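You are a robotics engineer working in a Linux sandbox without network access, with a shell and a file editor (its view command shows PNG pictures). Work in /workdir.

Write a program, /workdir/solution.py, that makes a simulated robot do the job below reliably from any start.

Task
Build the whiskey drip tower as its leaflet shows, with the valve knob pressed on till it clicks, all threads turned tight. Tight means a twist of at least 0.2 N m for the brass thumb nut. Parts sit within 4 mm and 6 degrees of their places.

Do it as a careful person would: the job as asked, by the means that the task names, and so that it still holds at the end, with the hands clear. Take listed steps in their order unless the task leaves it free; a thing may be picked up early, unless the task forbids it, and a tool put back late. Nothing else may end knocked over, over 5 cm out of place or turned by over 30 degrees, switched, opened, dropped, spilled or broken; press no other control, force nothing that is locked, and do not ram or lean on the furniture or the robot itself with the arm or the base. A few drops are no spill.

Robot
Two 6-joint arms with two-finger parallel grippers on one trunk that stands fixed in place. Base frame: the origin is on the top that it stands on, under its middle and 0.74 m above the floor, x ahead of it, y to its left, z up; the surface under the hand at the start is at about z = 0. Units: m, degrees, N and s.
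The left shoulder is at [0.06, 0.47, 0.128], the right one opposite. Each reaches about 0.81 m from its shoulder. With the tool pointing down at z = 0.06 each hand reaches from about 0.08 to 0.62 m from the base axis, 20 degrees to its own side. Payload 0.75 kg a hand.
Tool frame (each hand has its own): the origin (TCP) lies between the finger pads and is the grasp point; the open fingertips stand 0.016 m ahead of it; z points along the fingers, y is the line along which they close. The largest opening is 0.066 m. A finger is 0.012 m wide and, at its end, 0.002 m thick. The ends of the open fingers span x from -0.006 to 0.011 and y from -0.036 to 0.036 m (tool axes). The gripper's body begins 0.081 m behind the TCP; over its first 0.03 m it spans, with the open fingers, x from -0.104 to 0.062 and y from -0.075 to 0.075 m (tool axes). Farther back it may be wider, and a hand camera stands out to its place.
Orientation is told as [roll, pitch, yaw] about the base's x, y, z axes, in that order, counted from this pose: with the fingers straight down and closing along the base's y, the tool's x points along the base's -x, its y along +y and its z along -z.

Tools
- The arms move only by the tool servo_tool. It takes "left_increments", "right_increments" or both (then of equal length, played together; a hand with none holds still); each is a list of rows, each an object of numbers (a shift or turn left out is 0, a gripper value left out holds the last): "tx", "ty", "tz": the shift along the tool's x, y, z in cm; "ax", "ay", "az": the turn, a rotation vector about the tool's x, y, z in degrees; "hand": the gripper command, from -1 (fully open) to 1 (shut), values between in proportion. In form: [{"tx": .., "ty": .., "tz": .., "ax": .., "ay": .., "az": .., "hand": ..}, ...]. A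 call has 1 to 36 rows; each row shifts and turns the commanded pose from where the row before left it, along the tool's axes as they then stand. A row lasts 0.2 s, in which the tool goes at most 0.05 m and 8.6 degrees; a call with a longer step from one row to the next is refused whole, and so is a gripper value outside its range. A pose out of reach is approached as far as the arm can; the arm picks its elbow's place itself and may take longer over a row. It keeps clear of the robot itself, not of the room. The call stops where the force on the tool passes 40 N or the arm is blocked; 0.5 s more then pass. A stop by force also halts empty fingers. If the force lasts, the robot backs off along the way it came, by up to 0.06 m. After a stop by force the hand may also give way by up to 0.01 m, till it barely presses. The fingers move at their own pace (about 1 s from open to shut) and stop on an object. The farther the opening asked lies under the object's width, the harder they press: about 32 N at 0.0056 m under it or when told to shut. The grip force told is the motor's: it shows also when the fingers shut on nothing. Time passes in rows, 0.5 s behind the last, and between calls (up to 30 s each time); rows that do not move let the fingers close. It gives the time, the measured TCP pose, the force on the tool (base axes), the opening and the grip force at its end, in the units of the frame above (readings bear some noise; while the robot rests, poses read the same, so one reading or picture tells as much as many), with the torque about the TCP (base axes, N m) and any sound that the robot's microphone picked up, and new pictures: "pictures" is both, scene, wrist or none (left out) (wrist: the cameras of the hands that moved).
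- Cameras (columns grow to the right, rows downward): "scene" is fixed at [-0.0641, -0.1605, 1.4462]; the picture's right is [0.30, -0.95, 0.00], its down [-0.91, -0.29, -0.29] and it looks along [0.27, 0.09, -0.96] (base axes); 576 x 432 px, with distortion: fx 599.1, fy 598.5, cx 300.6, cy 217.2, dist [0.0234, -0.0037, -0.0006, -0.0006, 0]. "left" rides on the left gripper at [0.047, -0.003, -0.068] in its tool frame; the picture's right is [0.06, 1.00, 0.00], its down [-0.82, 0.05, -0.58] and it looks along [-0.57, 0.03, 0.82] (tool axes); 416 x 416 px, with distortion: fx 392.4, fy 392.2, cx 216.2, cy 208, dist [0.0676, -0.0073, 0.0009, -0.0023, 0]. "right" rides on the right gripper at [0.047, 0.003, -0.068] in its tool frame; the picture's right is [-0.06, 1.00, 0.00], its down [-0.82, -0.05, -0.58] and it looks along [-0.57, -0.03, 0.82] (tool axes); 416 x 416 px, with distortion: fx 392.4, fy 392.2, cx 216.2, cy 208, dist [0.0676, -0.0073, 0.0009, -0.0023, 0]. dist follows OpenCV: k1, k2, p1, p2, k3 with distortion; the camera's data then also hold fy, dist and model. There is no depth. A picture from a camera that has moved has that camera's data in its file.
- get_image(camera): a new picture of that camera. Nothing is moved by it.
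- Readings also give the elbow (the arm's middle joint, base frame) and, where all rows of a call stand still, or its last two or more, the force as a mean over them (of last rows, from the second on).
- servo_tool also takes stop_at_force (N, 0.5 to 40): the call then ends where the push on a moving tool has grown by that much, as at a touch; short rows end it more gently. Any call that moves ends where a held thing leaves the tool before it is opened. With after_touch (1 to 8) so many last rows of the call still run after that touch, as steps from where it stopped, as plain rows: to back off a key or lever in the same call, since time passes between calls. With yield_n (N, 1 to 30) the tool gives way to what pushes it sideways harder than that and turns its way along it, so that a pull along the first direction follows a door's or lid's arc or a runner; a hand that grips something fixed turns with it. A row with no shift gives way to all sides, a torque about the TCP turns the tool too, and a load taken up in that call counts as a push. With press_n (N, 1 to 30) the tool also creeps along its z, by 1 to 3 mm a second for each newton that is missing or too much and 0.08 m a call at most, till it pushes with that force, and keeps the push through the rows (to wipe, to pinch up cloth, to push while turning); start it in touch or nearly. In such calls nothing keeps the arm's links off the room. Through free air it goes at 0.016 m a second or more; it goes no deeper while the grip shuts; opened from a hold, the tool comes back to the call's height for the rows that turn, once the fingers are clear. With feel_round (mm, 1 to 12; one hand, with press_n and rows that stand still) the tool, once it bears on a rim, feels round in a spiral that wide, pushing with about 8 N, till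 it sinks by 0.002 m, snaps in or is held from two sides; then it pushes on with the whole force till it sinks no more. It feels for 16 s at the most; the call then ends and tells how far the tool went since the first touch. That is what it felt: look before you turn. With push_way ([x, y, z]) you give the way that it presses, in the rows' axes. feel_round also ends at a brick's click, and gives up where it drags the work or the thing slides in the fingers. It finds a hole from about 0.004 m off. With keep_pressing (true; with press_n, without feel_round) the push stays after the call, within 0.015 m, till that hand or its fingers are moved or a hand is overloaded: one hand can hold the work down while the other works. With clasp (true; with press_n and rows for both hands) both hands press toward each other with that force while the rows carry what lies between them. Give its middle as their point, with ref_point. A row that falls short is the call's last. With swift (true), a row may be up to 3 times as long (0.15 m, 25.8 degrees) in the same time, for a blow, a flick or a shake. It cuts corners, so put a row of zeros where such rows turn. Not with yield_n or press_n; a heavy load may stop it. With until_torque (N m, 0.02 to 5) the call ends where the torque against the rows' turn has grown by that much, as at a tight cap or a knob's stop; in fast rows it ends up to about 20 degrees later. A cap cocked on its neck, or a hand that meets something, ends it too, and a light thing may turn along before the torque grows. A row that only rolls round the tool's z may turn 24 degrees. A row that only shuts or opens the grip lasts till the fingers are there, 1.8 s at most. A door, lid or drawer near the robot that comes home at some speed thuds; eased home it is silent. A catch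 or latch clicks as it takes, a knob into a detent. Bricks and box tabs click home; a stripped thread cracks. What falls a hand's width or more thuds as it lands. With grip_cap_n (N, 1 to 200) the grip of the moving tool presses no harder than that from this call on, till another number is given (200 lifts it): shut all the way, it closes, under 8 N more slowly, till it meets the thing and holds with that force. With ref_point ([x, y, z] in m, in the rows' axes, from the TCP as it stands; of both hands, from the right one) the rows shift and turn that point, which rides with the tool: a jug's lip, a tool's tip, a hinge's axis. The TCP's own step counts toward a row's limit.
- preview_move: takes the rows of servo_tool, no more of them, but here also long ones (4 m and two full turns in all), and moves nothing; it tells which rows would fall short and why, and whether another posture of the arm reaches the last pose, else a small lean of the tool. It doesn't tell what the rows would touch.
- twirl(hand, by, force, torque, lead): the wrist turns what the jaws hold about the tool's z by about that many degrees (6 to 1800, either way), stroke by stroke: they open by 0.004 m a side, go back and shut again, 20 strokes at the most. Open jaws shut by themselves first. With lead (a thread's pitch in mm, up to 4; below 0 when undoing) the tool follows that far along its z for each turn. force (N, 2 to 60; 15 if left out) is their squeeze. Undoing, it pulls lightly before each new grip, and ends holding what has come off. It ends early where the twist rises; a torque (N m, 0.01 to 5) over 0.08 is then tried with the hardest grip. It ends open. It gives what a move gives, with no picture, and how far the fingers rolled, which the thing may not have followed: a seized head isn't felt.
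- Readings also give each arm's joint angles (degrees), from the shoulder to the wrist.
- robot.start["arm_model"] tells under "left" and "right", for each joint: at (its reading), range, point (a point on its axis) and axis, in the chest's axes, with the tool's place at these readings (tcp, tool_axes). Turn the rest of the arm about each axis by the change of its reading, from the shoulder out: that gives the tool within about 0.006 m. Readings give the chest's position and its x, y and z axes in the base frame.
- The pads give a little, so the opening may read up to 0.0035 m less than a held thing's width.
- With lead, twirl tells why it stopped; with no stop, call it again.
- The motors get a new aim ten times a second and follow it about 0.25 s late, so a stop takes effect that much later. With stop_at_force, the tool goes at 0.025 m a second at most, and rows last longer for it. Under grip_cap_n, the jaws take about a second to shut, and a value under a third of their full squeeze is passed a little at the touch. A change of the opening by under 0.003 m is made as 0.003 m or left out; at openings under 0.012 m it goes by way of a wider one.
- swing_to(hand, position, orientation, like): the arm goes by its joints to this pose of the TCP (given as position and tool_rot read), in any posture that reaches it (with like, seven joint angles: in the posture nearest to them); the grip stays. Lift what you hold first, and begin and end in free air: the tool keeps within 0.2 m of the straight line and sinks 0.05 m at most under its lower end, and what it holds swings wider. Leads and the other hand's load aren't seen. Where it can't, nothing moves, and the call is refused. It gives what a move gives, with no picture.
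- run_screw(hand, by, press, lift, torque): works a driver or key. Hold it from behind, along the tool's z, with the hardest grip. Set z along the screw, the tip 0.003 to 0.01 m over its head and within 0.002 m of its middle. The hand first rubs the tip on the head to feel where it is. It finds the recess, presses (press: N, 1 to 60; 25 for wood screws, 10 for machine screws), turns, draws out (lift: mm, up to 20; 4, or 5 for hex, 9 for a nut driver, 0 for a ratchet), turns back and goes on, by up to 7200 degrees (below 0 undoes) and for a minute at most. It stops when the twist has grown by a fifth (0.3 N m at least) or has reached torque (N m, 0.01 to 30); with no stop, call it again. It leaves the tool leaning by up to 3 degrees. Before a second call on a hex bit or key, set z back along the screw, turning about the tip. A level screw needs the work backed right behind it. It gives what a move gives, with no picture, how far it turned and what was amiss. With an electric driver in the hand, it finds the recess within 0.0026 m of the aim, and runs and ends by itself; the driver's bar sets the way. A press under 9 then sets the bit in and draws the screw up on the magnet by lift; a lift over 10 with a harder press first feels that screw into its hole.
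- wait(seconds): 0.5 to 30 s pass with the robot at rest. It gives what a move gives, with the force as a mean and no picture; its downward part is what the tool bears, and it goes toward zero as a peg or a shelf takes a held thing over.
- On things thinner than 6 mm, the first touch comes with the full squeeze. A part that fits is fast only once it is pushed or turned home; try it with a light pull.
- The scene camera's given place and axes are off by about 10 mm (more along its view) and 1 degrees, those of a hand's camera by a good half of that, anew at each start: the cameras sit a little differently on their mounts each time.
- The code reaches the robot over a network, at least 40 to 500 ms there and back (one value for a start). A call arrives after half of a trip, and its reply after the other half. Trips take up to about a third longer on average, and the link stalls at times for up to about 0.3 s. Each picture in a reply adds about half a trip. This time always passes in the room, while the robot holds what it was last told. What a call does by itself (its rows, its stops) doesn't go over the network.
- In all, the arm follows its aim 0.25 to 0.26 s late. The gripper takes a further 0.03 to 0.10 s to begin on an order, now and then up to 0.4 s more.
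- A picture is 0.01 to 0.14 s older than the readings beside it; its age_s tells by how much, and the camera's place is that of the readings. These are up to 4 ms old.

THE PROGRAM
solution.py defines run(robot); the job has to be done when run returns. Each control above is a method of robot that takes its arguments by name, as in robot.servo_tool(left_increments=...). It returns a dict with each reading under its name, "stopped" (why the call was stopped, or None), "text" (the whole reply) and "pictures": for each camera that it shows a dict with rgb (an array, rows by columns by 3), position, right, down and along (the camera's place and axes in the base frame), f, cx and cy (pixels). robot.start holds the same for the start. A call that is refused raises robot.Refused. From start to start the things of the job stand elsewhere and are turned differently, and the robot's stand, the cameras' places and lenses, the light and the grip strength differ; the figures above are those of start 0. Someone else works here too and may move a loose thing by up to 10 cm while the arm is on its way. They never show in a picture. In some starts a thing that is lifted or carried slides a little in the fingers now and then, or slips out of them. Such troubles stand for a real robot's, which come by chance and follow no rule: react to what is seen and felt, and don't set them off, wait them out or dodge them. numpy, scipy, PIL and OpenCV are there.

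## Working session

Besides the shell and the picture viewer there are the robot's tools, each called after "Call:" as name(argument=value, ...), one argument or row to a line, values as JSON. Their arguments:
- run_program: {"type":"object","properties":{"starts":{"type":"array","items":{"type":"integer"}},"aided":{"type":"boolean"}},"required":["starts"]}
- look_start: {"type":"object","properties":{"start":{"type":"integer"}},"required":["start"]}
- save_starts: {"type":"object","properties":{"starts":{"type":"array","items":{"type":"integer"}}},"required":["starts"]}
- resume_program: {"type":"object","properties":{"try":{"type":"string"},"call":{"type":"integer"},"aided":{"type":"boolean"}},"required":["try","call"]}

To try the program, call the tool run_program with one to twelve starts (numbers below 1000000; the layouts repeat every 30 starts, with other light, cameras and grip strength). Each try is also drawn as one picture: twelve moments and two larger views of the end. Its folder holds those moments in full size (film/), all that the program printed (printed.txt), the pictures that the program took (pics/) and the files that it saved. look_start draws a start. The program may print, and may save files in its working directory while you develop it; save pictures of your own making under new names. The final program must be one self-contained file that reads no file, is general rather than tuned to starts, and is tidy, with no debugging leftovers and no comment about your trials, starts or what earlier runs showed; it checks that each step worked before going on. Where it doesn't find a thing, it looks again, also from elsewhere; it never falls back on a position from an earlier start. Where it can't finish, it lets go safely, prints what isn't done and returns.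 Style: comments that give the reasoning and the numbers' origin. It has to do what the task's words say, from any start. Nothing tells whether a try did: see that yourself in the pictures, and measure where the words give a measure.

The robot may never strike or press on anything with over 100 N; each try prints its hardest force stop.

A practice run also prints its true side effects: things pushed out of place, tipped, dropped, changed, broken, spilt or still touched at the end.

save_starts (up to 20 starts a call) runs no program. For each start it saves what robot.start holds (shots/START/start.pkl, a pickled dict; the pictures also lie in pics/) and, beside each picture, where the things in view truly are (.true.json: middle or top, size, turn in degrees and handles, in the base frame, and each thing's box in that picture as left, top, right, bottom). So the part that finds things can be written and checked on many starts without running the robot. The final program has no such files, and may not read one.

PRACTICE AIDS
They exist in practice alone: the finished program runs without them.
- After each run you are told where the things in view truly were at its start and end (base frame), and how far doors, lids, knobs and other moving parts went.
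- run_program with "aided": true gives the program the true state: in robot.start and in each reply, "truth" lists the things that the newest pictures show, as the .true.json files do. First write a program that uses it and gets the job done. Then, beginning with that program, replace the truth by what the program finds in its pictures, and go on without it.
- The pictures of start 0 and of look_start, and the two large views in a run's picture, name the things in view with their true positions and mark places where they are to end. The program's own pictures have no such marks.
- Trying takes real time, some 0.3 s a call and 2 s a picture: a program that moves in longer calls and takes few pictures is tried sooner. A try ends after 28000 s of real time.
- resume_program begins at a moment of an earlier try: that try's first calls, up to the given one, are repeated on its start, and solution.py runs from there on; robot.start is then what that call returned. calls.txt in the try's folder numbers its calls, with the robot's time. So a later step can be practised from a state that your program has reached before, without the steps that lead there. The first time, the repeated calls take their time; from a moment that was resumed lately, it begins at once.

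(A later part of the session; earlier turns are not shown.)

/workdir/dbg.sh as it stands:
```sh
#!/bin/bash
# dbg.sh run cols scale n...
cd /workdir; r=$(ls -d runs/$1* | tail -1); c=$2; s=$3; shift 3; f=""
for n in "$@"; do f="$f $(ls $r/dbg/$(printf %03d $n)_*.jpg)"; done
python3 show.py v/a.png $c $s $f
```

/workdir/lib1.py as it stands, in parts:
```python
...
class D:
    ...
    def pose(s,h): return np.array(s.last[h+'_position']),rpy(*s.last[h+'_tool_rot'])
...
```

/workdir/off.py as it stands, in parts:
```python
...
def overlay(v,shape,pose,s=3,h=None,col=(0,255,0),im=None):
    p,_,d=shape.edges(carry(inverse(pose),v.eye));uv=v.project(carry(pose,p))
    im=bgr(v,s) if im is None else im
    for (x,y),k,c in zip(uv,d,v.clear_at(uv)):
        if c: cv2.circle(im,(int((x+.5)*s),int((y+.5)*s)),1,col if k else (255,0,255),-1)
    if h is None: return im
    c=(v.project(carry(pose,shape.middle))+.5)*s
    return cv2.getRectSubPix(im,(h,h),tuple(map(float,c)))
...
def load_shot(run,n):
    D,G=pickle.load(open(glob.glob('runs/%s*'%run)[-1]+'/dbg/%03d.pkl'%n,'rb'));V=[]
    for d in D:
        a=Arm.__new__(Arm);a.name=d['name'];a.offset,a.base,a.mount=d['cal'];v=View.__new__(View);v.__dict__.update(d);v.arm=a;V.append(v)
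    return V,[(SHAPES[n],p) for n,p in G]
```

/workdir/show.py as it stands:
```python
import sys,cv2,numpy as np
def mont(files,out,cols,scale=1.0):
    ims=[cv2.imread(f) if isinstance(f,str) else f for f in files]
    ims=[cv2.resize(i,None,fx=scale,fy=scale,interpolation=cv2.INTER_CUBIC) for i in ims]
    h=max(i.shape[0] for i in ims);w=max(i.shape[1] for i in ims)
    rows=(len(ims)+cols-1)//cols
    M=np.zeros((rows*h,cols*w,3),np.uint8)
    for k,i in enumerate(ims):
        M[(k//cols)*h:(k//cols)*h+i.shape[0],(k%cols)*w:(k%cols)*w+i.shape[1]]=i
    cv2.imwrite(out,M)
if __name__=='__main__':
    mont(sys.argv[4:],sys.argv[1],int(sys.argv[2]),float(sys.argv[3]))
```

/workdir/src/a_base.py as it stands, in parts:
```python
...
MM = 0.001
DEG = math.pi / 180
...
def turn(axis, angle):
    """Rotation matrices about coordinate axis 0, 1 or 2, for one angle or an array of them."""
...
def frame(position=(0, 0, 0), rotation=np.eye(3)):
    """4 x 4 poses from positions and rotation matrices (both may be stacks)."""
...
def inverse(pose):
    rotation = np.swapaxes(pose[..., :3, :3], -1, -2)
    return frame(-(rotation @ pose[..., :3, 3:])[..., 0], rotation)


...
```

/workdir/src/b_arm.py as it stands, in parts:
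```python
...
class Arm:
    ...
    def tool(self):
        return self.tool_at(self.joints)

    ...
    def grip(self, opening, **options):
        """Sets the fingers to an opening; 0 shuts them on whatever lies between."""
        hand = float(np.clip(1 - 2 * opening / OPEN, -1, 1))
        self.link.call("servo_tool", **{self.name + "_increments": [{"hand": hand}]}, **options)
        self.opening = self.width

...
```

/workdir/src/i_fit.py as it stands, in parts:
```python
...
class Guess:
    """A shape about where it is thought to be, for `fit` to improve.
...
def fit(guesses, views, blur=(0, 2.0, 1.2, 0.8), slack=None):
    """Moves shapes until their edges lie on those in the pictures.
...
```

View /workdir/runs/037_start6/film.png

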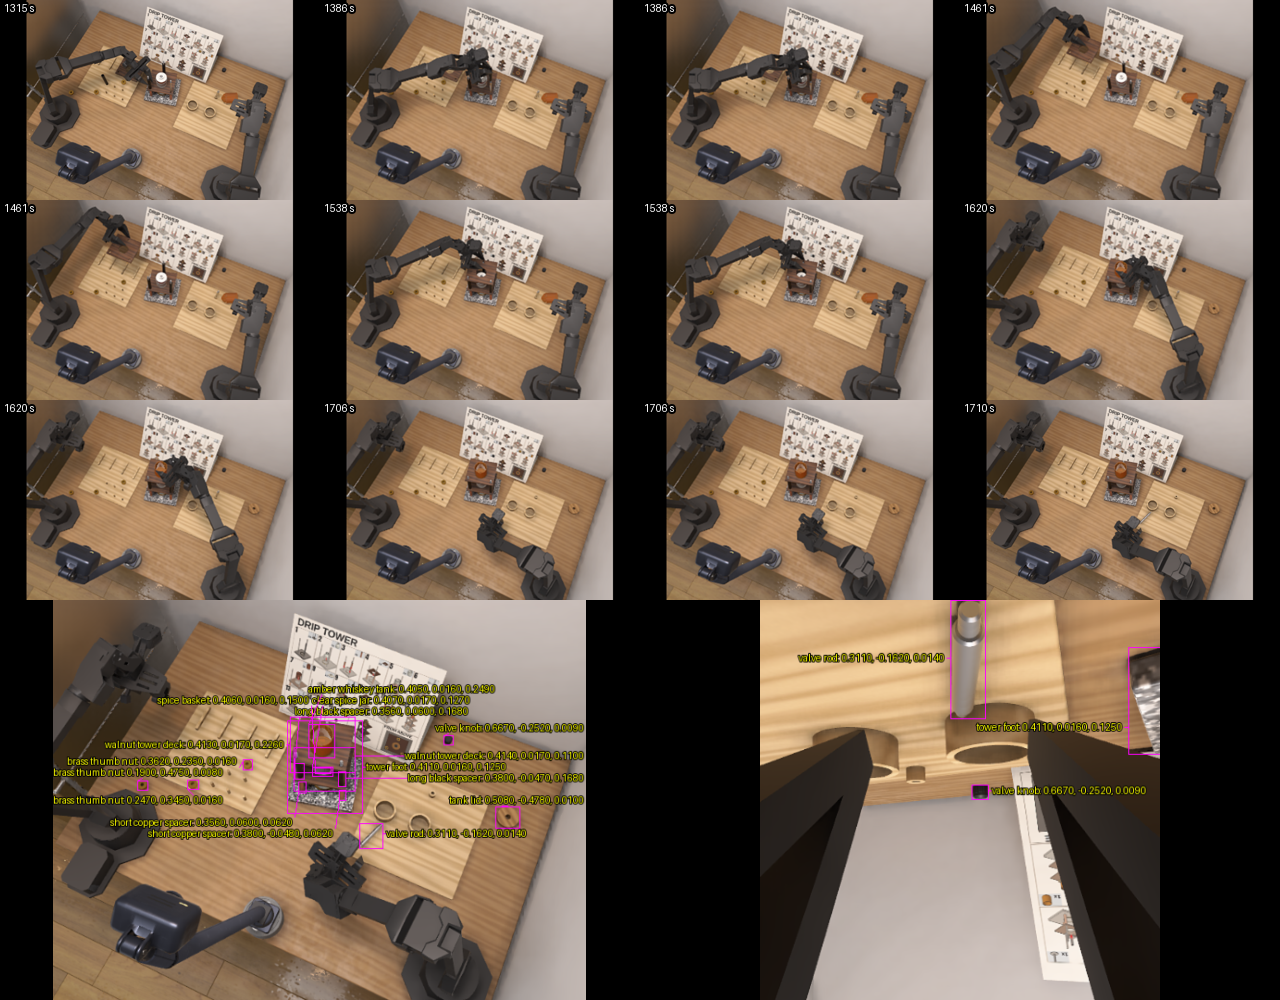

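```bash
cd /workdir; ./dbg.sh 037 2 0.75 21 22 23; cat src/i_fit.py
```

```text
# ---------------------------------------------------------------- fitting shapes to pictures

class Guess:
    """A shape about where it is thought to be, for `fit` to improve.

    It may be off by `shift` along `axes` and by `twist` about them (one number or three each). `hiding` are
    solids that may stand before it, and `focus` (a point and a radius) picks out the piece that matters.
    """

    def __init__(self, shape, pose, shift, twist, axes=np.eye(3), hiding=(), focus=None):
        self.shape, self.pose, self.hiding, self.focus = shape, pose, hiding, focus
        self.pivot = shape.middle if focus is None else carry(inverse(pose), focus[0])
        self.firmness = linalg.block_diag(*(axes / np.square(size) @ axes.T for size in (shift, twist)))
        self.score = 0.0    # from 0 to 1, how much of its edges was found

    def profiles(self, view, reach):
        """For each edge point in a view: the contrast across it out to `reach` pixels, how it moves with the pose,
        and its weight."""
        points, ways, direct = self.shape.edges(carry(inverse(self.pose), view.eye))
        points, ways = carry(self.pose, points), ways @ self.pose[:3, :3].T
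        pixels = view.project(points)
        keep = view.shows(points)
        if self.focus:
            keep &= length(points - self.focus[0]) < self.focus[1]
        if self.hiding and keep.any():
            sight = np.arange(2, 130, 4)[:, None, None] * MM * unit(view.eye - points[keep])
            keep[keep] = (distances(points[keep] + sight, self.hiding) > 0).all(0)
        points, ways, direct, pixels = points[keep], ways[keep], direct[keep], pixels[keep]
        if len(points) < 6:
            return None
        along = unit(view.project(points + MM * ways) - pixels)
        across = along[:, ::-1] * (1, -1)
        slope = ((view.project(points + 1e-4 * np.eye(3)[:, None]) - pixels) * across).sum(-1).T / 1e-4
        slope = np.c_[slope, np.cross(points - carry(self.pose, self.pivot), slope)]
        grid = pixels[:, None] + across[:, None] * np.arange(-reach - 0.5, reach + 1, 0.5)[:, None]
        strip = sum(sample(view.soft, grid + step * along[:, None]) for step in (-1.5, 0, 1.5)) / 3
        return length(strip[:, 2:] - strip[:, :-2]), slope, np.where(direct, 1.0, 0.4)


def best_shifts(contrast, slope, weight, firmness, firsts):
    """Tries whole grids of shifts, three numbers at a time, so that a fit does not settle on the nearest wrong edge."""
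    peaks = np.where(contrast >= ndimage.maximum_filter1d(contrast, 5, axis=1), contrast, 0) ** 2
    merit = np.log(0.08 + ndimage.gaussian_filter1d(peaks / (peaks + 4 * EDGE_FLOOR ** 2), 2.4, axis=1)).astype(np.float32)
    merit[:, [0, -1]] = merit.mean(1, keepdims=True)
    grid = np.array(list(itertools.product(np.linspace(-2.4, 2.4, 11), repeat=3)))
    grid = grid[length(grid) < 2.7]
    step = np.zeros(len(firmness))
    for first in firsts:
        own = slice(first, first + 3)
        tries = grid @ np.linalg.cholesky(np.linalg.inv(firmness[own, own])).T
        rows = np.flatnonzero(slope[:, own].any(1))
        step[own] = 0
        if len(rows) and abs(tries).max() > 0.5 * MM:
            columns = np.round(2 * (slope[rows] @ step + tries @ slope[rows, own].T)).astype(int) + merit.shape[1] // 2
            gain = merit[rows, np.clip(columns, 0, merit.shape[1] - 1)] @ weight[rows]
            step[own] = tries[np.argmax(gain - length(grid) ** 2)]
    return step


def fit(guesses, views, blur=(0, 2.0, 1.2, 0.8), slack=None):
    """Moves shapes until their edges lie on those in the pictures.

    The edges are blurred by each of `blur` in turn (pixels; 0 stands for a search over the whole range).
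    `slack` tells for each view how far its camera may be off; what all shapes in a view are off by is then
    put down to the camera, so that their places relative to each other come out right.
    """
    views = [copy.copy(view.prepared()) for view in views]
    slack = np.full(len(views), 1e-5) if slack is None else np.maximum(slack, 1e-5)
    firmness = linalg.block_diag(*(guess.firmness for guess in guesses), np.diag(np.repeat(slack, 3) ** -2.0))
    moved, first_view = np.zeros(len(firmness)), 6 * len(guesses)
    for width in blur:
        reach = int(2.5 * width + 2) if width else 24
        found = []
        for (i, guess), (j, view) in itertools.product(enumerate(guesses), enumerate(views)):
            profiles = guess.profiles(view, reach)
            if profiles:
                contrast, own, weight = profiles
                slope = np.zeros((len(own), len(moved)))
                slope[:, 6 * i:6 * i + 6] = own
                slope[:, first_view + 3 * j:first_view + 3 * j + 3] = -own[:, :3]
                found.append((contrast, slope, weight, np.full(len(own), i)))
        if not found:
            return guesses
        contrast, slope, weight, owner = (np.concatenate(column) for column in zip(*found))
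        offsets = np.arange(-reach, reach + 0.1, 0.5)
        # Each point shares one vote among the edges near it; a flat strip casts next to none.
        votes = contrast ** 2 / ((contrast ** 2).sum(1, keepdims=True) + 2 * EDGE_FLOOR ** 2 * reach ** 0.5)
        step = np.zeros(len(moved))
        if not width:
            step = best_shifts(contrast, slope, weight, firmness,
                               [*range(first_view, len(moved), 3), *range(0, first_view, 6)] * 2)
        for _ in range(6 if width else 0):
            miss = offsets - (slope @ step)[:, None]
            share = votes * np.exp(-0.5 * (miss / width) ** 2)
            trust = weight / (share.sum(1) + 0.1) / (4 * width ** 2)
            step += 1.5 * np.linalg.solve((slope.T * (trust * share.sum(1))) @ slope + firmness,
                                          slope.T @ (trust * (share * miss).sum(1)) - firmness @ (moved + step))
        moved += step
        for guess, own in zip(guesses, step[:first_view].reshape(-1, 6)):
            pivot = carry(guess.pose, guess.pivot)
            guess.pose = frame(pivot) @ nudge(own) @ frame(-pivot) @ guess.pose
        for view, shift in zip(views, step[first_view:].reshape(-1, 3)):
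            view.pose = frame(shift) @ view.pose
    on_edge = np.where(abs(offsets - (slope @ step)[:, None]) <= 1, contrast, 0).max(1)
    sharp = weight * np.clip(on_edge / EDGE_FLOOR - 0.5, 0, 1) * (on_edge / (contrast.max(1) + 1e-6)) ** 2
    for i, guess in enumerate(guesses):
        guess.score = float(sharp[owner == i].sum() / (weight[owner == i].sum() + 10))
    fit.views = views #D
    return guesses
```

View /workdir/v/a.png

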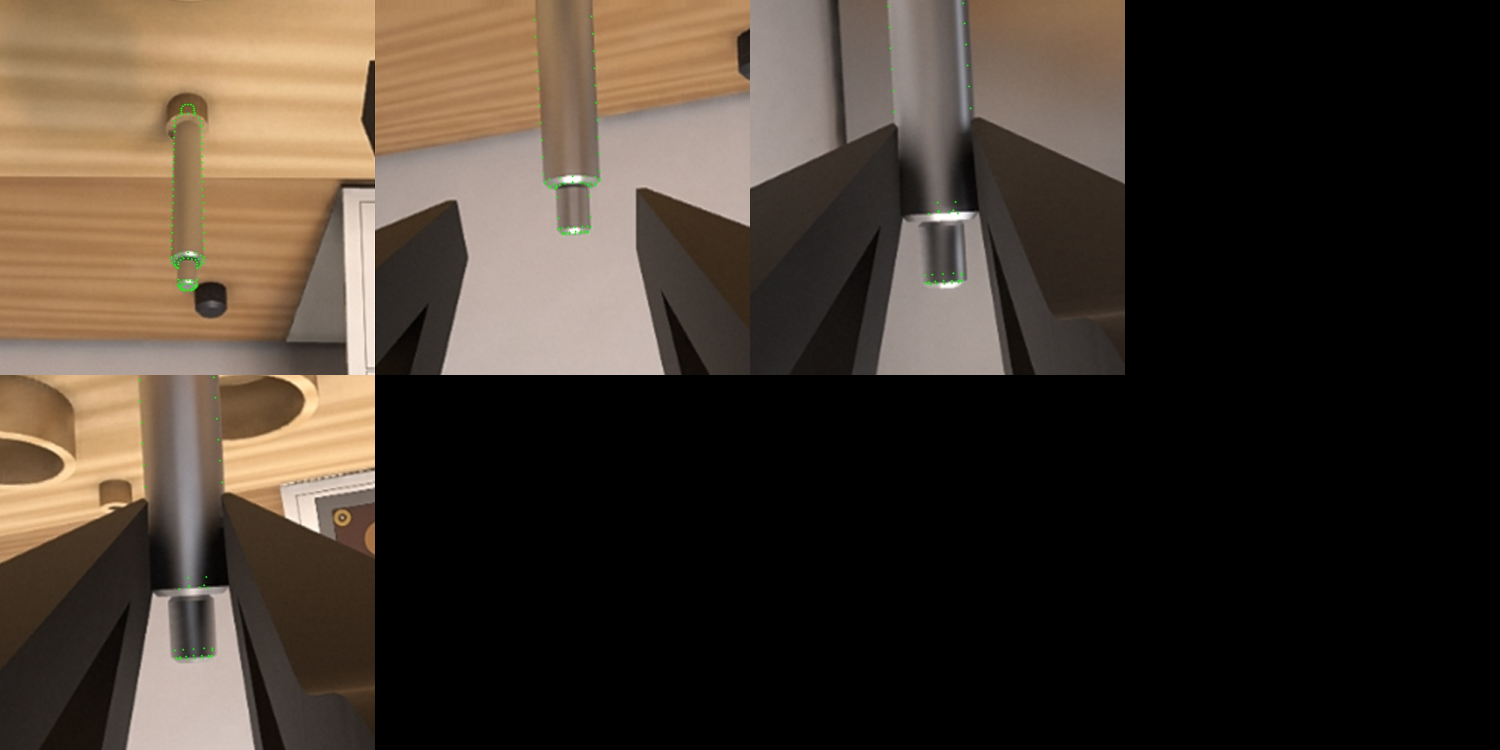

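```bash
cd /workdir; cat fake2.py | head -30; cat off.py | head -40; cat src/c_view.py
```

```text
from fake import *
exec(open('src/p_job.py').read())
for s in map(int,sys.argv[1:]):
    arms,room,foot,of=layout(s);b=Builder.__new__(Builder);b.arms,b.room,b.foot=arms,room,foot;foot.fitted=True;o='';t=time.time()
    v=of(VALVE)[0].pose[:3,3];room.parts.append(Part(TRAY,frame((v[0]-.103,v[1],0))));D=of(DECK)
    if len(D)==2: room.parts.append(Part(TRAY,frame((D[0].pose[:3,3]+D[1].pose[:3,3])/2*(1,1,0),D[0].pose[:3,:3])@frame((0,-.057,0))))
    room.fixed[1]=block(np.eye(4),(v[0]+.25,-1,-1),(2,1,2))
    for st in STEPS:
        o+=' %s:'%st.shape.name.split()[-1][:4]
        for _ in range(3):
            try: p=b.choose(st)
            except NoWay: o+='XX';p=Plan(0,[x for x in of(st.shape) if not x.fitted][0]);break
            o+='%s%d%s(%.0f)'%(p.arm.name[0],p.grasp.lean,'/F%d'%(p.place.fall*1000) if p.place.fall else '',p.cost)
            if p.place.final: break
            p.part.pose=p.place.pose;o+='>'
        p.part.pose=b.seat_of(st);p.part.fitted=True
    print(s,o,'%.0fs'%(time.time()-t),flush=True)
# offline helpers: rebuild arms and views from a dump
import glob,pickle,time,sys
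for _f in sorted(glob.glob('/workdir/src/[a-y]_*.py')): exec(compile(open(_f).read(),_f,'exec'))
from show import mont
np.set_printoptions(precision=2,suppress=True,linewidth=220)
def load_views(run):
    D=pickle.load(open(run+'/views.pkl','rb'));arms={};V=[]
    for d in D:
        if d['name'] not in arms:
            a=Arm.__new__(Arm);a.name=d['name'];a.side=1. if a.name=='right' else -1.;a.shoulder=np.array([.06,-.47*a.side,.128]);a.offset=np.zeros(6);a.base=np.eye(4);a.told_mount=a.mount=d['told'];a.load=None;a.opening=OPEN;arms[a.name]=a
        v=View.__new__(View);v.__dict__.update(d);v.arm=arms[d['name']];V.append(v)
        if 'cal' in d: v.arm.offset,v.arm.base,v.arm.mount=d['cal']
    return arms,V
def bgr(v,s=1): return cv2.resize(v.rgb[...,::-1],None,fx=s,fy=s,interpolation=cv2.INTER_CUBIC)
def overlay(v,shape,pose,s=3,h=None,col=(0,255,0),im=None):
    p,_,d=shape.edges(carry(inverse(pose),v.eye));uv=v.project(carry(pose,p))
    im=bgr(v,s) if im is None else im
    for (x,y),k,c in zip(uv,d,v.clear_at(uv)):
        if c: cv2.circle(im,(int((x+.5)*s),int((y+.5)*s)),1,col if k else (255,0,255),-1)
    if h is None: return im
    c=(v.project(carry(pose,shape.middle))+.5)*s
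    return cv2.getRectSubPix(im,(h,h),tuple(map(float,c)))
def ortho(V,z,p=1.5):
    x,y=np.meshgrid(np.arange(-50,850,p),np.arange(-700,700,p),indexing='ij');P=np.stack([x,y,0*x+z],-1)[::-1,::-1]*MM;acc=0;w=0
    for v in V:
        uv=v.project(P);m=v.clear_at(uv)*unit(v.eye-P)[...,2]**8
        acc=acc+m[...,None]*sample(v.rgb,uv)[...,::-1];w=w+m
    im=(acc/(w[...,None]+1e-9)).astype(np.uint8)
    for yy in range(-600,601,100):
        for xx in range(0,801,100): cv2.circle(im,(int((700-yy)/p),int((850-xx)/p)),2,(255,0,0),-1)
    return im
def say(*a): pass
def shot(*a): pass
SHAPES={s.name:s for s in list(globals().values()) if isinstance(s,Shape)}
def load_shot(run,n):
    D,G=pickle.load(open(glob.glob('runs/%s*'%run)[-1]+'/dbg/%03d.pkl'%n,'rb'));V=[]
    for d in D:
        a=Arm.__new__(Arm);a.name=d['name'];a.offset,a.base,a.mount=d['cal'];v=View.__new__(View);v.__dict__.update(d);v.arm=a;V.append(v)
    return V,[(SHAPES[n],p) for n,p in G]


# ---------------------------------------------------------------- pictures

def told_camera(picture):
    axes = np.array([picture["right"], picture["down"], picture["along"]], float).T
    left, _, right = np.linalg.svd(axes)
    return frame(picture["position"], left @ right)


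# The corners of a finger (tool axes; y counts from its pad).
FINGER_CORNERS = np.array([(side * x, y, z) for side in (-1, 1) for x, y, z in (
    (6, 0, 17), (6, 3, 17), (12, 0, 0), (12, 9, 0), (17, 3, -20), (17, 19, -20), (24, 6, -45), (24, 27, -45))]) * MM


EDGE_FLOOR = 0.05   # change of log colour over a pixel; grain and wood texture stay about at this
MAP_RIM = 40        # empty pixels around an edge map, so that a shifted outline never runs off it


class View:
    """A picture of a hand's camera with the lens's distortion taken out, and where it was taken."""

    def __init__(self, picture, arm, joints):
        self.focal = np.array([picture["f"], picture.get("fy", picture["f"])])
        self.centre = np.array([picture["cx"], picture["cy"]])
        lens = np.array([[self.focal[0], 0, self.centre[0]], [0, self.focal[1], self.centre[1]], [0, 0, 1]])
        self.size = np.array(picture["rgb"].shape[1::-1])
        maps = cv2.initUndistortRectifyMap(lens, np.array(picture.get("dist", np.zeros(5)), float), None,
                                           lens, tuple(self.size), cv2.CV_32FC1)
        self.rgb = cv2.remap(np.asarray(picture["rgb"], np.uint8), *maps, cv2.INTER_CUBIC,
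                             borderMode=cv2.BORDER_REPLICATE)
        self.arm, self.joints, self.opening = arm, joints, arm.width
        self.place()

    def place(self):
        self.tool = self.arm.tool_at(self.joints)
        self.pose = self.tool @ self.arm.mount

    @property
    def eye(self):
        return self.pose[:3, 3]

    def project(self, points):
        local = (np.asarray(points, float) - self.eye) @ self.pose[:3, :3]
        return local[..., :2] / np.maximum(local[..., 2:], 1e-3) * self.focal + self.centre

    def bearings(self, pixels):
        """Directions through pixels, in the camera's axes."""
        flat = (np.asarray(pixels, float) - self.centre) / self.focal
        return np.concatenate([flat, np.ones(flat.shape[:-1] + (1,))], -1)

    def on_level(self, pixels, height):
        rays = self.bearings(pixels) @ self.pose[:3, :3].T
        return self.eye + rays * (height - self.eye[2]) / np.minimum(rays[..., 2:], -1e-3)

    def soft(self):
        """Log colours, in which an edge is as strong in shade as in light."""
        return cv2.GaussianBlur(np.log(self.rgb.astype(np.float32) + 20), (0, 0), 0.7)

    def wood(self):
        """The colour of the table, which fills the redder part of any picture."""
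        colours = self.soft[::6, ::6].reshape(-1, 3)
        redness = colours[:, 0] - colours[:, 2]
        return np.median(colours[redness > np.percentile(redness, 90) - 0.2], 0)

    def unhidden(self):
        """Where the hand's own fingers are not in the picture."""
        mask = np.ones(self.size[::-1], np.uint8)
        mask[:4] = mask[-4:] = mask[:, :4] = mask[:, -4:] = 0
        for side in (1, -1):
            corners = (FINGER_CORNERS + (0, self.opening / 2, 0)) * (1, side, 1)
            pixels = self.project(carry(self.pose @ inverse(self.arm.mount), corners))
            outline = cv2.convexHull(np.round(np.clip(pixels, -4000, 4000)).astype(np.int32))
            cv2.polylines(cv2.fillConvexPoly(mask, outline, 0), [outline], True, 0, 15)
        return mask > 0

    def edge_maps(self):
        """Half-size maps, one for each of eight directions, of how well a line that way lies on an edge.

        Edges across the direction count against it, so that speckle and print come out near nothing.
        """
        slopes = np.stack([cv2.Sobel(self.soft, cv2.CV_32F, i, 1 - i, scale=1 / 8) for i in (1, 0)])
        dx, dy = np.take_along_axis(slopes, np.square(slopes).sum(0).argmax(-1)[None, ..., None], -1)[..., 0]
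        thin = cv2.Canny((dx * 1e4).astype(np.int16), (dy * 1e4).astype(np.int16), 100, 100, L2gradient=True) > 0
        size = np.hypot(dx, dy)
        strength = np.clip(size / (0.6 * EDGE_FLOOR) - 0.4, 0, 1) * (thin & self.unhidden) / (size ** 2 + 1e-9)
        cosine, sine = (cv2.GaussianBlur(5 * strength * part, (0, 0), 2)[::2, ::2]
                        for part in (dy * dy - dx * dx, -2 * dx * dy))
        angle = np.arange(8)[:, None, None] * math.pi / 4
        maps = np.clip(cosine * np.cos(angle) + sine * np.sin(angle), -0.5, 1)
        return np.pad((100 * maps).astype(np.int8), ((0, 0), (MAP_RIM, MAP_RIM), (MAP_RIM, MAP_RIM)))

    def prepared(self):
        """Works out what copies of this view can share."""
        return self if self.soft.size and self.unhidden.size else None

    def clear_at(self, pixels):
        column, row = np.moveaxis(np.clip(np.round(pixels), 0, self.size - 1).astype(int), -1, 0)
        return self.unhidden[row, column]

    def shows(self, points):
        """Which points are in the picture. The camera lies between the pads, so they hide nothing else that does."""
        pixels = self.project(points)
        framed = ((pixels > 4) & (pixels < self.size - 5)).all(-1) & ((points - self.eye) @ self.pose[:3, 2] > 0.03)
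        gripped = abs((points - self.tool[:3, 3]) @ self.tool[:3, 1]) < self.opening / 2 + 1.5 * MM
        return framed & (self.clear_at(pixels) | gripped)

    def from_above(self, centre, height, half, pitch):
        """The level plane at `height` as seen from straight above: columns along x, rows along y."""
        line = np.arange(-half, half, pitch)
        x, y = np.meshgrid(centre[0] + line, centre[1] + line)
        pixels = self.project(np.stack([x, y, np.full_like(x, height)], -1))
        return sample(self.rgb, pixels, cv2.INTER_CUBIC), self.clear_at(pixels)


def sample(image, pixels, how=cv2.INTER_LINEAR):
    return cv2.remap(image, np.asarray(pixels, np.float32), None, how, borderMode=cv2.BORDER_REPLICATE)
```

```bash
cd /workdir; cat > t22.py <<'E'
from off import *
ims=[]
for n in (22,23):
    V,G=load_shot('037',n);v=V[0];sh,pose=G[0];grip=frame((0,0,.01))
    print(n,inverse(v.tool)@pose@[0,0,.077,1]*1000, np.degrees(np.arctan2(*(inverse(v.tool)@pose)[[0,2],2])))
    for sw in range(-10,25,4):
        p=v.tool@grip@frame(rotation=turn(1,sw*DEG))@inverse(grip)@inverse(v.tool)@pose
        g=fit([Guess(sh,p,(2*MM,.8*MM,2*MM),(DEG,.3*DEG,DEG),v.tool[:3,:3],focus=((v.tool@grip)[:3,3],1))],[v],(0,3,1.5,.8))[0]
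        print(sw,'%.2f'%g.score,(inverse(v.tool)@g.pose@[0,0,.077,1])[:3]*1000)
        if sw in(2,10): ims.append(overlay(v,sh,g.pose,2)[:700,216:650])
cv2.imwrite('v/a.png',np.hstack(ims))
E
python3 t22.py
```

```text
22 [  -1.46   -0.16   11.35 1000.  ] -133.87780391771608
-10 0.52 [-1.75 -0.11 10.54]
-6 0.55 [-1.7  -0.09 11.  ]
-2 0.60 [-1.7  -0.13 11.57]
2 0.59 [-1.56 -0.12 11.6 ]
6 0.54 [-3.42 -0.31 13.63]
10 0.56 [-3.33 -0.23 13.34]
14 0.54 [-3.09 -0.15 13.31]
18 0.49 [-2.64 -0.12 13.06]
22 0.50 [-2.11 -0.15 12.32]
23 [  -1.32   -0.05   11.19 1000.  ] -133.78051459159664
-10 0.49 [-2.09  0.05 11.02]
-6 0.47 [-1.49  0.06 10.8 ]
-2 0.57 [-1.32 -0.05 11.06]
2 0.57 [-0.64  0.09 10.41]
6 0.59 [-0.05  0.18  9.92]
10 0.60 [ 0.05  0.18 10.04]
14 0.57 [-2.01 -0.07 12.08]
18 0.59 [-1.79 -0.04 12.14]
22 0.57 [-1.65 -0.02 12.06]
```

View /workdir/v/a.png

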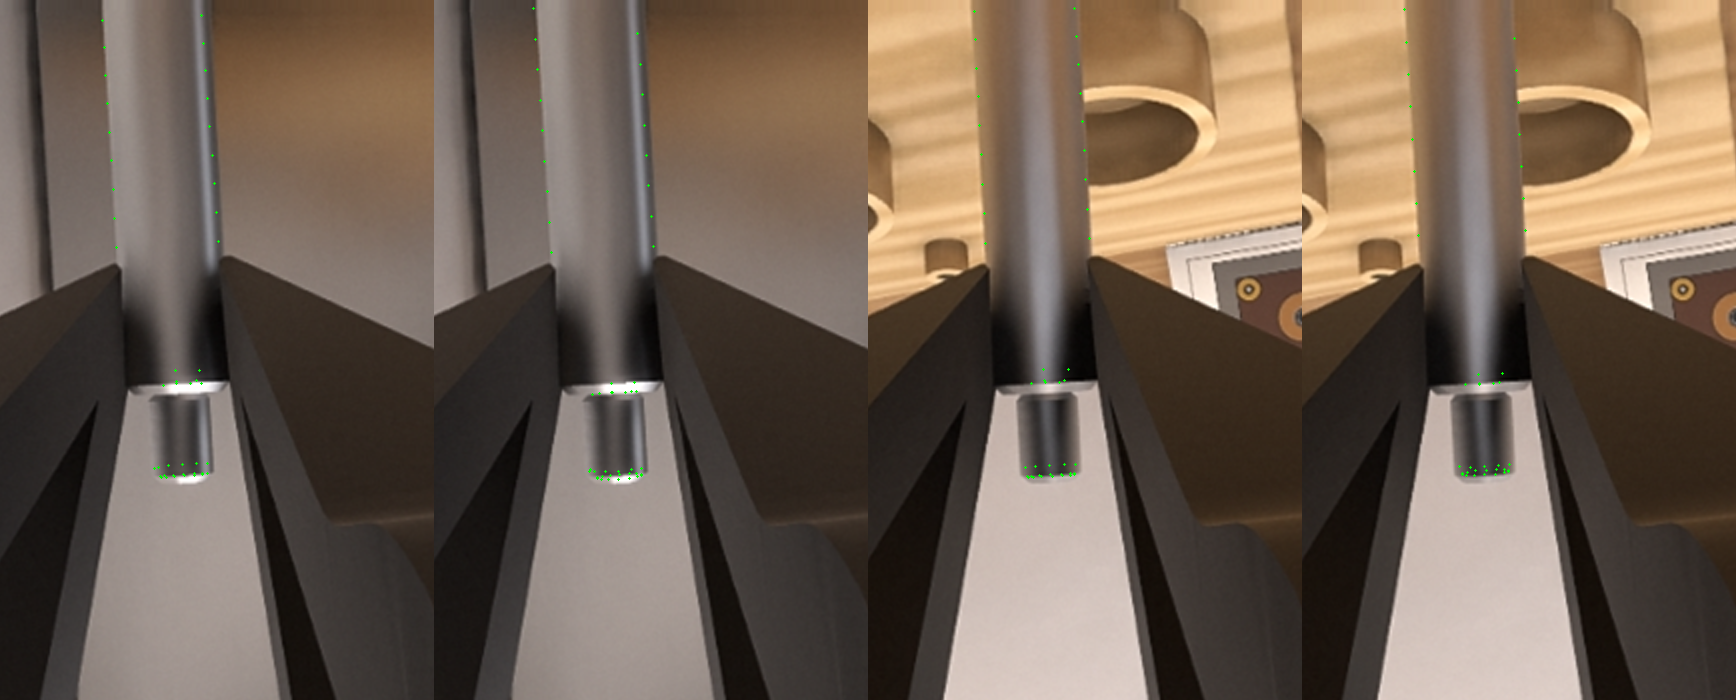

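```bash
cd /workdir; for d in runs/02[0-9]* runs/03*; do [ -f $d/log.txt ] && awk -v d=$(basename $d) '/^STEP/{s=$2" "$3" "$4" "$5} /in hand/{l=$0; gsub(/[\[\]]/," ",l); n=split(l,a," "); if (a[3]^2+a[5]^2>2.2 || a[7]^2>6) print d, s, l} /left the tool|thud|TROUBLE/{print d, s, substr($0,1,90)}' $d/log.txt; done | sed 's/  */ /g' | cut -c1-170 | head -70; grep -c "in hand" runs/02*/log.txt | tr '\n' ' '
```

```text
020_start7 3 short copper spacer in hand 2.79 0.84 3.87 -0.53 2.47 -0.46 score 0.69
021_start17 0 catch flask t=224 in hand -1.83 0.12 0.26 -0.05 -5.39 0.09 score 0.42
021_start17 1 short copper spacer in hand -1.48 0.01 1.85 0.24 -3.66 -0.35 score 0.73
021_start17 2 short copper spacer in hand -0.73 0.24 1.52 -0.02 -0.28 -0.05 score 0.78
021_start17 3 short copper spacer in hand -0.97 0.26 1.38 -0. 0.18 0.07 score 0.78
021_start17 4 walnut tower deck in hand -0.96 0.22 1.31 -0.19 1.34 -0.12 score 0.74
021_start17 4 walnut tower deck TROUBLE the grasp chosen does not suit the walnut tower deck as it lies
021_start17 4 walnut tower deck TROUBLE the walnut tower deck cannot be put there as it is held
021_start17 4 walnut tower deck TROUBLE the walnut tower deck cannot be put there as it is held
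021_start17 4 walnut tower deck TROUBLE the walnut tower deck cannot be put there as it is held
021_start17 4 walnut tower deck TROUBLE the walnut tower deck cannot be put there as it is held
021_start17 4 walnut tower deck TROUBLE the walnut tower deck cannot be put there as it is held
021_start17 4 walnut tower deck TROUBLE the walnut tower deck cannot be put there as it is held
021_start22 1 short copper spacer in hand -0.28 0.23 1.79 -0.55 -0.02 -0.69 score 0.80
021_start22 3 short copper spacer !! t=530 stopped in row 4 (left hand): the held thing left the tool; the commanded p
021_start22 3 short copper spacer TROUBLE the left arm was stopped: stopped in row 4 (left hand): the held thing left the 
021_start22 3 short copper spacer in hand 0.53 0.24 2.22 -0.27 0.6 -0.47 score 0.83
021_start22 4 walnut tower deck in hand -0.46 0.01 4.24 0.17 1.54 -0.2 score 0.68
021_start22 7 spice basket t=888 !! t=965 heard: thud
021_start22 7 spice basket t=888 TROUBLE the spice basket is not on its seat
021_start22 7 spice basket t=888 TROUBLE no grasp suits the spice basket
021_start22 7 spice basket t=888 TROUBLE no grasp suits the spice basket
021_start22 7 spice basket t=888 TROUBLE no grasp suits the spice basket
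021_start22 7 spice basket t=888 TROUBLE no grasp suits the spice basket
021_start22 7 spice basket t=888 TROUBLE no grasp suits the spice basket
021_start22 7 spice basket t=888 TROUBLE no grasp suits the spice basket
021_start6 0 catch flask t=249 in hand -1.65 -0. 1.81 -0.17 2.42 0.38 score 0.38
021_start6 2 short copper spacer in hand -0.93 -0.2 -0.51 0.37 -3.07 0.54 score 0.65
021_start6 7 spice basket t=922 in hand 0.84 0.11 -1.23 0.04 -0.05 -0.14 score 0.68
021_start6 11 long black spacer TROUBLE no free way for the left arm
021_start6 11 long black spacer TROUBLE the long black spacer cannot be put there as it is held
021_start6 11 long black spacer in hand 1.45 -0. 2.31 0.03 1.24 -0.03 score 0.86
021_start6 11 long black spacer TROUBLE the long black spacer cannot be put there as it is held
021_start6 11 long black spacer in hand 1.29 0. 0.8 0.17 0.68 -0.15 score 0.87
021_start6 11 long black spacer TROUBLE the long black spacer is not where it was
021_start6 11 long black spacer TROUBLE no grasp suits the long black spacer
021_start6 11 long black spacer TROUBLE no grasp suits the long black spacer
021_start6 11 long black spacer TROUBLE no grasp suits the long black spacer
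021_start7 0 catch flask t=260 in hand 0.38 -0.07 -1.91 0.07 0.26 -0.14 score 0.36
021_start7 3 short copper spacer in hand 0.85 0.13 1.26 0.05 3.21 0.05 score 0.83
021_start7 3 short copper spacer TROUBLE the short copper spacer cannot be put there as it is held
021_start7 5 clear spice jar !! t=950 stopped in row 5 (right hand): the held thing left the tool; the commanded 
021_start7 5 clear spice jar TROUBLE the right arm was stopped: stopped in row 5 (right hand): the held thing left th
021_start7 7 spice basket t=1166 TROUBLE the spice basket cannot be put there as it is held
021_start7 7 spice basket t=1166 in hand 1.56 -0.14 -1.23 -0.07 1.09 0.23 score 0.74
021_start7 7 spice basket t=1166 in hand 0.42 0.54 1.29 0.04 5.21 -0.18 score 0.32
021_start7 7 spice basket t=1166 in hand 2.8 -0.01 -2.32 0.04 2.41 -0.34 score 0.50
021_start7 7 spice basket t=1166 TROUBLE the spice basket is not on its seat
021_start7 8 drip spreader t=1419 in hand 4.9 -0.5 2.07 -0.19 1.73 -0.16 score 0.41
021_start7 8 drip spreader t=1419 in hand -7.05 0.18 -1.44 0.06 3.89 0.06 score 0.26
021_start7 8 drip spreader t=1419 in hand 0.25 0.2 -0.46 -0.13 -3.75 -0.09 score 0.25
021_start7 8 drip spreader t=1419 !! t=1562 heard: thud
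021_start7 8 drip spreader t=1419 !! t=1620 heard: thud
021_start7 8 drip spreader t=1419 TROUBLE the drip spreader is not on its seat
021_start7 8 drip spreader t=1419 TROUBLE no grasp suits the drip spreader
021_start7 8 drip spreader t=1419 TROUBLE no grasp suits the drip spreader
021_start7 8 drip spreader t=1419 TROUBLE no grasp suits the drip spreader
021_start7 8 drip spreader t=1419 TROUBLE no grasp suits the drip spreader
021_start7 8 drip spreader t=1419 TROUBLE no grasp suits the drip spreader
021_start7 8 drip spreader t=1419 TROUBLE no grasp suits the drip spreader
023_start6 12 walnut tower deck TROUBLE the walnut tower deck is not on its seat
023_start6 12 walnut tower deck TROUBLE the walnut tower deck is nowhere to be seen
023_start6 12 walnut tower deck TROUBLE the walnut tower deck is nowhere to be seen
023_start6 12 walnut tower deck TROUBLE the walnut tower deck is nowhere to be seen
023_start6 12 walnut tower deck TROUBLE the walnut tower deck is nowhere to be seen
023_start6 12 walnut tower deck TROUBLE the walnut tower deck is nowhere to be seen
023_start6 12 walnut tower deck TROUBLE the walnut tower deck is nowhere to be seen
024_start6 12 walnut tower deck !! t=1467 stopped in row 4 (left hand): the held thing left the tool; the commanded 
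024_start6 12 walnut tower deck TROUBLE the left arm was stopped: stopped in row 4 (left hand): the held thing left the 
024_start6 12 walnut tower deck TROUBLE the walnut tower deck is nowhere to be seen
runs/020_start7/log.txt:3 runs/021_start17/log.txt:5 runs/021_start22/log.txt:8 runs/021_start6/log.txt:15 runs/021_start7/log.txt:17 runs/022_start6/log.txt:0 runs/022_start7/log.txt:0 runs/023_start6/log.txt:1 runs/024_start6/log.txt:1 runs/025_start6/log.txt:3 runs/026_start6/log.txt:0 runs/027_start6/log.txt:3 runs/028_start6/log.txt:3 runs/029_start6/log.txt:7 
```

```bash
cd /workdir; cat src/j_find.py
```

```text
# ---------------------------------------------------------------- finding parts

TILE = 0.03
TILE_SHIFTS = np.array([(x, y, 0) for x in range(-5, 5) for y in range(-5, 5)]) * TILE / 10
TRAY_TOP, DECK_REST = 0.008, 0.02
BENCH_LOW, BENCH_HIGH = np.array([-0.01, -0.56]), np.array([0.74, 0.59])


@functools.cache
def outlines(shape, count=72):
    """A fixed number of edge points and directions, as seen from 0, 10, ... 180 degrees off the shape's axis."""
    found = []
    for angle in np.arange(19) * 10 * DEG * shape.round:
        points, ways, direct = shape.edges(shape.middle + 0.3 * turn(1, angle + 0.01)[:, 2])
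        chosen = np.flatnonzero(direct)[np.linspace(0, direct.sum() - 1, count).astype(int)]
        found.append((points[chosen] - shape.middle, ways[chosen]))
    return np.array(found)


@functools.cache
def rests(shape, tilts):
    """Rotations in which a shape may lie, so close that its rim is within 4 mm of one; and its middle's height."""
    if not shape.round:
        rotations = np.tile(turn(2, np.arange(0, 360, 4) * DEG), (2, 1, 1))
        return rotations, np.repeat([DECK_REST - TRAY_TOP / 2, 0], 90) + shape.middle[2]
    arm = math.hypot(shape.radius / 2, shape.height / 2)
    rotations = np.concatenate([turn(2, np.linspace(0, 2 * math.pi, 1 + int(arm * math.sin(tilt * DEG) / 0.0013),
                                                    endpoint=False)) @ turn(1, tilt * DEG) for tilt in tilts])
    return rotations, -((shape.skin - shape.middle) @ rotations[:, 2].T).min(0)


def views_of(views, point, count):
    """The views that show most of the room around a point, from ways as unlike as can be."""
    around = point + 0.025 * np.vstack([np.eye(3), -np.eye(3), np.zeros(3)])
    worth = np.array([view.clear_at(view.project(around)).mean() / length(view.eye - point) for view in views])
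    ways = unit(np.array([view.eye for view in views]) - point)
    chosen, apart = [], np.full(len(views), 0.6)
    while len(chosen) < count and (worth * apart).max() > 0.1:
        chosen.append(np.argmax(worth * apart))
        apart = np.minimum(apart, length(ways - ways[chosen[-1]]))
    return [views[i] for i in chosen]


def tile_scores(shape, tilts, centre, views):
    """How well each way of lying, at each spot of a tile, matches the edges in the views."""
    rotations, heights = rests(shape, tilts)
    middles = centre + heights[:, None] * UP
    total, seen = 0, 60
    for view in views:
        sight = (unit(view.eye - middles)[:, None] @ rotations)[:, 0]
        facing = rotations @ turn(2, np.arctan2(sight[:, 1], sight[:, 0]) * shape.round)
        edges = outlines(shape)[np.round(np.arccos(np.clip(sight[:, 2], -1, 1)) / (10 * DEG)).astype(int)]
        points, ways = np.moveaxis(edges @ np.swapaxes(facing, 1, 2)[:, None], 1, 0)
        pixels = view.project(points + middles[:, None])
        along = view.project(points + middles[:, None] + MM * ways) - pixels
        kind = np.round(np.arctan2(along[..., 1], along[..., 0]) * 8 / math.pi).astype(int) % 8
        maps, clear = view.edge_maps, view.clear_at(pixels)
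        column, row = np.moveaxis(np.round(pixels / 2).astype(int) + MAP_RIM, -1, 0)
        spots = np.where(clear, (kind * maps.shape[1] + row) * maps.shape[2] + column, 0)
        shifts = np.round((view.project(middles[0] + TILE_SHIFTS) - view.project(middles[0])) / 2).astype(int)
        total = total + maps.take(spots[..., None] + shifts @ (1, maps.shape[2]), mode="clip").sum(1, np.int16)
        seen = seen + clear.sum(1)
    return total / (100.0 * seen[:, None])


def right_shade(shape, pose, views):
    """Whether what lies at a pose has the shape's brightness and redness."""
    inner = carry(pose, shape.middle + 0.7 * (shape.skin - shape.middle))
    colours = []
    for view in views:
        pixels = view.project(inner)
        pixels = pixels[view.clear_at(pixels)]
        if len(pixels):
            colours.append(sample(view.soft, pixels[None])[0] - view.wood)
    if not colours:
        return False
    red, green, blue = np.vstack(colours).T
    shade = np.array([np.median(red + green + blue) / 3, np.median(red - blue)])
    return bool(((shade > shape.shade[0]) & (shade < shape.shade[1])).all())


def overlap(first, second):
    """Whether two things (with a shape and a pose) could not both be where they are said to be."""
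    return any((distances(carry(a.pose, a.shape.middle + 0.7 * (a.shape.skin - a.shape.middle)),
                          b.shape.solids(b.pose)) < 0).mean() > 0.15 for a, b in ((first, second), (second, first)))


def sightings(shape, tilts, tiles, views, known, count):
    """Fitted guesses at the places that look most like a shape; `tiles` are (centre, views)."""
    rotations, heights = rests(shape, tilts)
    matches = []
    for centre, near in tiles:
        # A deck is slow to try in all its turns, so only where the dark wood is.
        if shape.round or right_shade(shape, frame(centre + 0.01 * UP), near):
            scores = tile_scores(shape, tilts, centre, near)
            rest, shift = np.unravel_index(scores.argmax(), scores.shape)
            middle = centre + TILE_SHIFTS[shift] + heights[rest] * UP
            matches.append((scores.max(), frame(middle, rotations[rest]) @ frame(-shape.middle), near))
    guesses = []
    for score, pose, near in sorted(matches, key=lambda match: -match[0])[:60]:
        guess = Guess(shape, pose, 4 * MM, 8 * DEG if shape.round else (1 * DEG, 1 * DEG, 3 * DEG))
        middle = carry(pose, shape.middle)
        if len(guesses) == count or score < 0.2:
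            break
        if (all(length(middle - carry(other.pose, shape.middle)) > 0.015 for other in guesses)
                and right_shade(shape, pose, near) and not any(overlap(guess, part) for part in known)):
            guesses += fit([guess], views_of(views, middle, 6), (3, 1.5, 0.8))
            guess.score = (guess.score + score) / 2
    return guesses


def settled(shape, pose):
    """A part that is the same from both ends is taken as top up, and one that is all but upright as upright."""
    if shape in (SHORT, LONG) and pose[2, 2] < 0:
        pose = pose @ frame(2 * shape.middle, turn(0, math.pi))
    if tilt_of(pose) < 2.5 * DEG + 0.6 * MM / max(shape.radius, shape.height / 2):
        middle = carry(pose, shape.middle)
        pose = frame(middle, upright_to(pose[:3, 2]).T) @ frame(-middle) @ pose
    return pose


def resting_places(room, low=BENCH_LOW, high=BENCH_HIGH):
    """Tile centres over a piece of the table, and over the plates that lie or stand there."""
    centres = np.array([(x, y, TRAY_TOP / 2) for x in np.arange(low[0], high[0], TILE)
                        for y in np.arange(low[1], high[1], TILE)])
    levels = [centres[distances(centres + 0.01 * UP, room.fixed[1:]) > 0]]
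    for part in room.known():
        if not part.shape.round:
            local = carry(inverse(part.pose), levels[0])[:, :2]
            over = ((local > part.shape.plate[0, :2] - 0.01) & (local < part.shape.plate[1, :2] + 0.01)).all(1)
            levels.append(levels[0][over] * (1, 1, 0) + (part.pose[2, 3] + part.shape.plate[1, 2]) * UP)
    return np.vstack(levels)


def find_parts(shapes, views, centres, known):
    """Looks for the shapes on the tiles, clear of the known parts: upright first, then leaning, lying or overturned."""
    tiles = [(centre, views_of(views, centre + 0.025 * UP, 5)) for centre in centres]
    tiles = [tile for tile in tiles if len(tile[1]) > 1]
    missing, found, guesses = list(shapes), [], []
    # A fair match is taken only once no other way of lying has given a good one.
    for tilts, enough in (((0, 13), 0.5), ((26, 40, 55, 68, 90), 0.5), ((180,), 0.39)):
        guesses += [guess for shape in dict.fromkeys(missing) if shape.round or not tilts[0]
                    for guess in sightings(shape, tilts, tiles, views, known + found, missing.count(shape) + 3)]
        for guess in sorted(guesses, key=lambda guess: -guess.score):
            if (guess.shape in missing and guess.score > enough
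                    and not any(overlap(guess, part) for part in known + found)):
                missing.remove(guess.shape)
                found.append(Part(guess.shape, settled(guess.shape, guess.pose)))
                say('   found', guess.shape.name, guess.pose[:3, 3] / MM, 'tilt %.0f score %.2f' % (tilt_of(guess.pose) / DEG, guess.score)) #D
    return found


def find_foot(views, slab):
    """The foot's pose, from the slab's outline; of its four turns only one has the rods in their places."""
    half, pitch = 0.2, 1.5 * MM
    hits, looks = np.sum([granite_in(view, slab, half, pitch) for view in views], 0)
    granite = cv2.morphologyEx((hits > 0.5 * looks).astype(np.uint8), cv2.MORPH_CLOSE, np.ones((7, 7)))
    granite = cv2.morphologyEx(granite, cv2.MORPH_OPEN, cv2.getStructuringElement(cv2.MORPH_ELLIPSE, (31, 31)))
    outlines_found = cv2.findContours(granite, cv2.RETR_EXTERNAL, cv2.CHAIN_APPROX_NONE)[0]
    if not outlines_found:
        raise Trouble("the foot's slab does not show")
    middle, _, angle = cv2.minAreaRect(max(outlines_found, key=cv2.contourArea))
    middle = np.r_[slab[:2] - half + pitch * np.array(middle), 0]
    turns = [fit([Guess(FOOT, frame(middle, turn(2, (angle + more) * DEG)) @ frame(-FOOT.plate.mean(0) * (1, 1, 0)),
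                        (5 * MM, 5 * MM, 0.1 * MM), (0.05 * DEG, 0.05 * DEG, 3 * DEG))], views[::3], (5, 3, 1.5))[0]
             for more in (0, 90, 180, 270)]
    best = max(turns, key=lambda guess: guess.score)
    best = fit([Guess(FOOT, best.pose, (2 * MM, 2 * MM, 0.01 * MM), (0.01 * DEG, 0.01 * DEG, DEG))], views,
               (3, 1.5, 0.8))[0]
    if best.score < 0.55:
        raise Trouble("the foot does not look as it should")
    return Part(FOOT, best.pose)


def find_leaflet(views):
    """Obstacles for the leaflet, a pale A3 sheet that leans back by 30 degrees, its stand and the wall behind."""
    centre, half, pitch = np.array([0.55, 0.0]), 0.45, 3 * MM
    hits = looks = 0
    for view in views:
        top, seen = view.from_above(centre, 0, half, pitch)
        top = np.log(top.astype(np.float32) + 20) - view.wood
        hits, looks = hits + (seen & (top[..., 0] - top[..., 2] < -0.2) & (top.mean(-1) > 0.05)), looks + seen
    pale = (hits / np.maximum(looks, 1)).astype(np.float32)
    # Its lower edge: pale for a strip behind it, not so before it and beside it.
    pattern = np.full((160, 16), -1.0, np.float32)
    pattern[10:150, 6:] = 1
    match = cv2.filter2D(pale, -1, pattern, anchor=(6, 80))[:, :int((0.66 - centre[0] + half) / pitch)]
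    row, column = np.unravel_index(match.argmax(), match.shape)
    corner = frame((*(centre - half + pitch * np.array([column, row])), 0))
    return [block(corner @ frame(rotation=turn(1, 30 * DEG)), (-0.006, -0.218, -0.02), (0.06, 0.218, 0.305)),
            block(corner, (0.05, -0.218, 0), (0.3, 0.218, 0.08)), block(corner, (0.195, -1, -1), (1, 1, 2))]


def find_trays(views, parts):
    """The decks lie side by side at the far end of one tray; the valve rod stands at the far end of the other."""
    decks = [part.pose for part in parts if part.shape is DECK]
    poses = [frame((part.pose[0, 3] - 0.103, part.pose[1, 3], 0)) for part in parts if part.shape is HOLDER]
    if len(decks) == 2:
        poses.append(frame((decks[0][:3, 3] + decks[1][:3, 3]) / 2 * (1, 1, 0), decks[0][:3, :3]) @ frame((0, -0.057, 0)))
    return [Part(TRAY, fit([Guess(TRAY, pose, (6 * MM, 6 * MM, 0.01 * MM), (0.01 * DEG, 0.01 * DEG, 2 * DEG))],
                           views, (0, 3, 1.5))[0].pose) for pose in poses]
```

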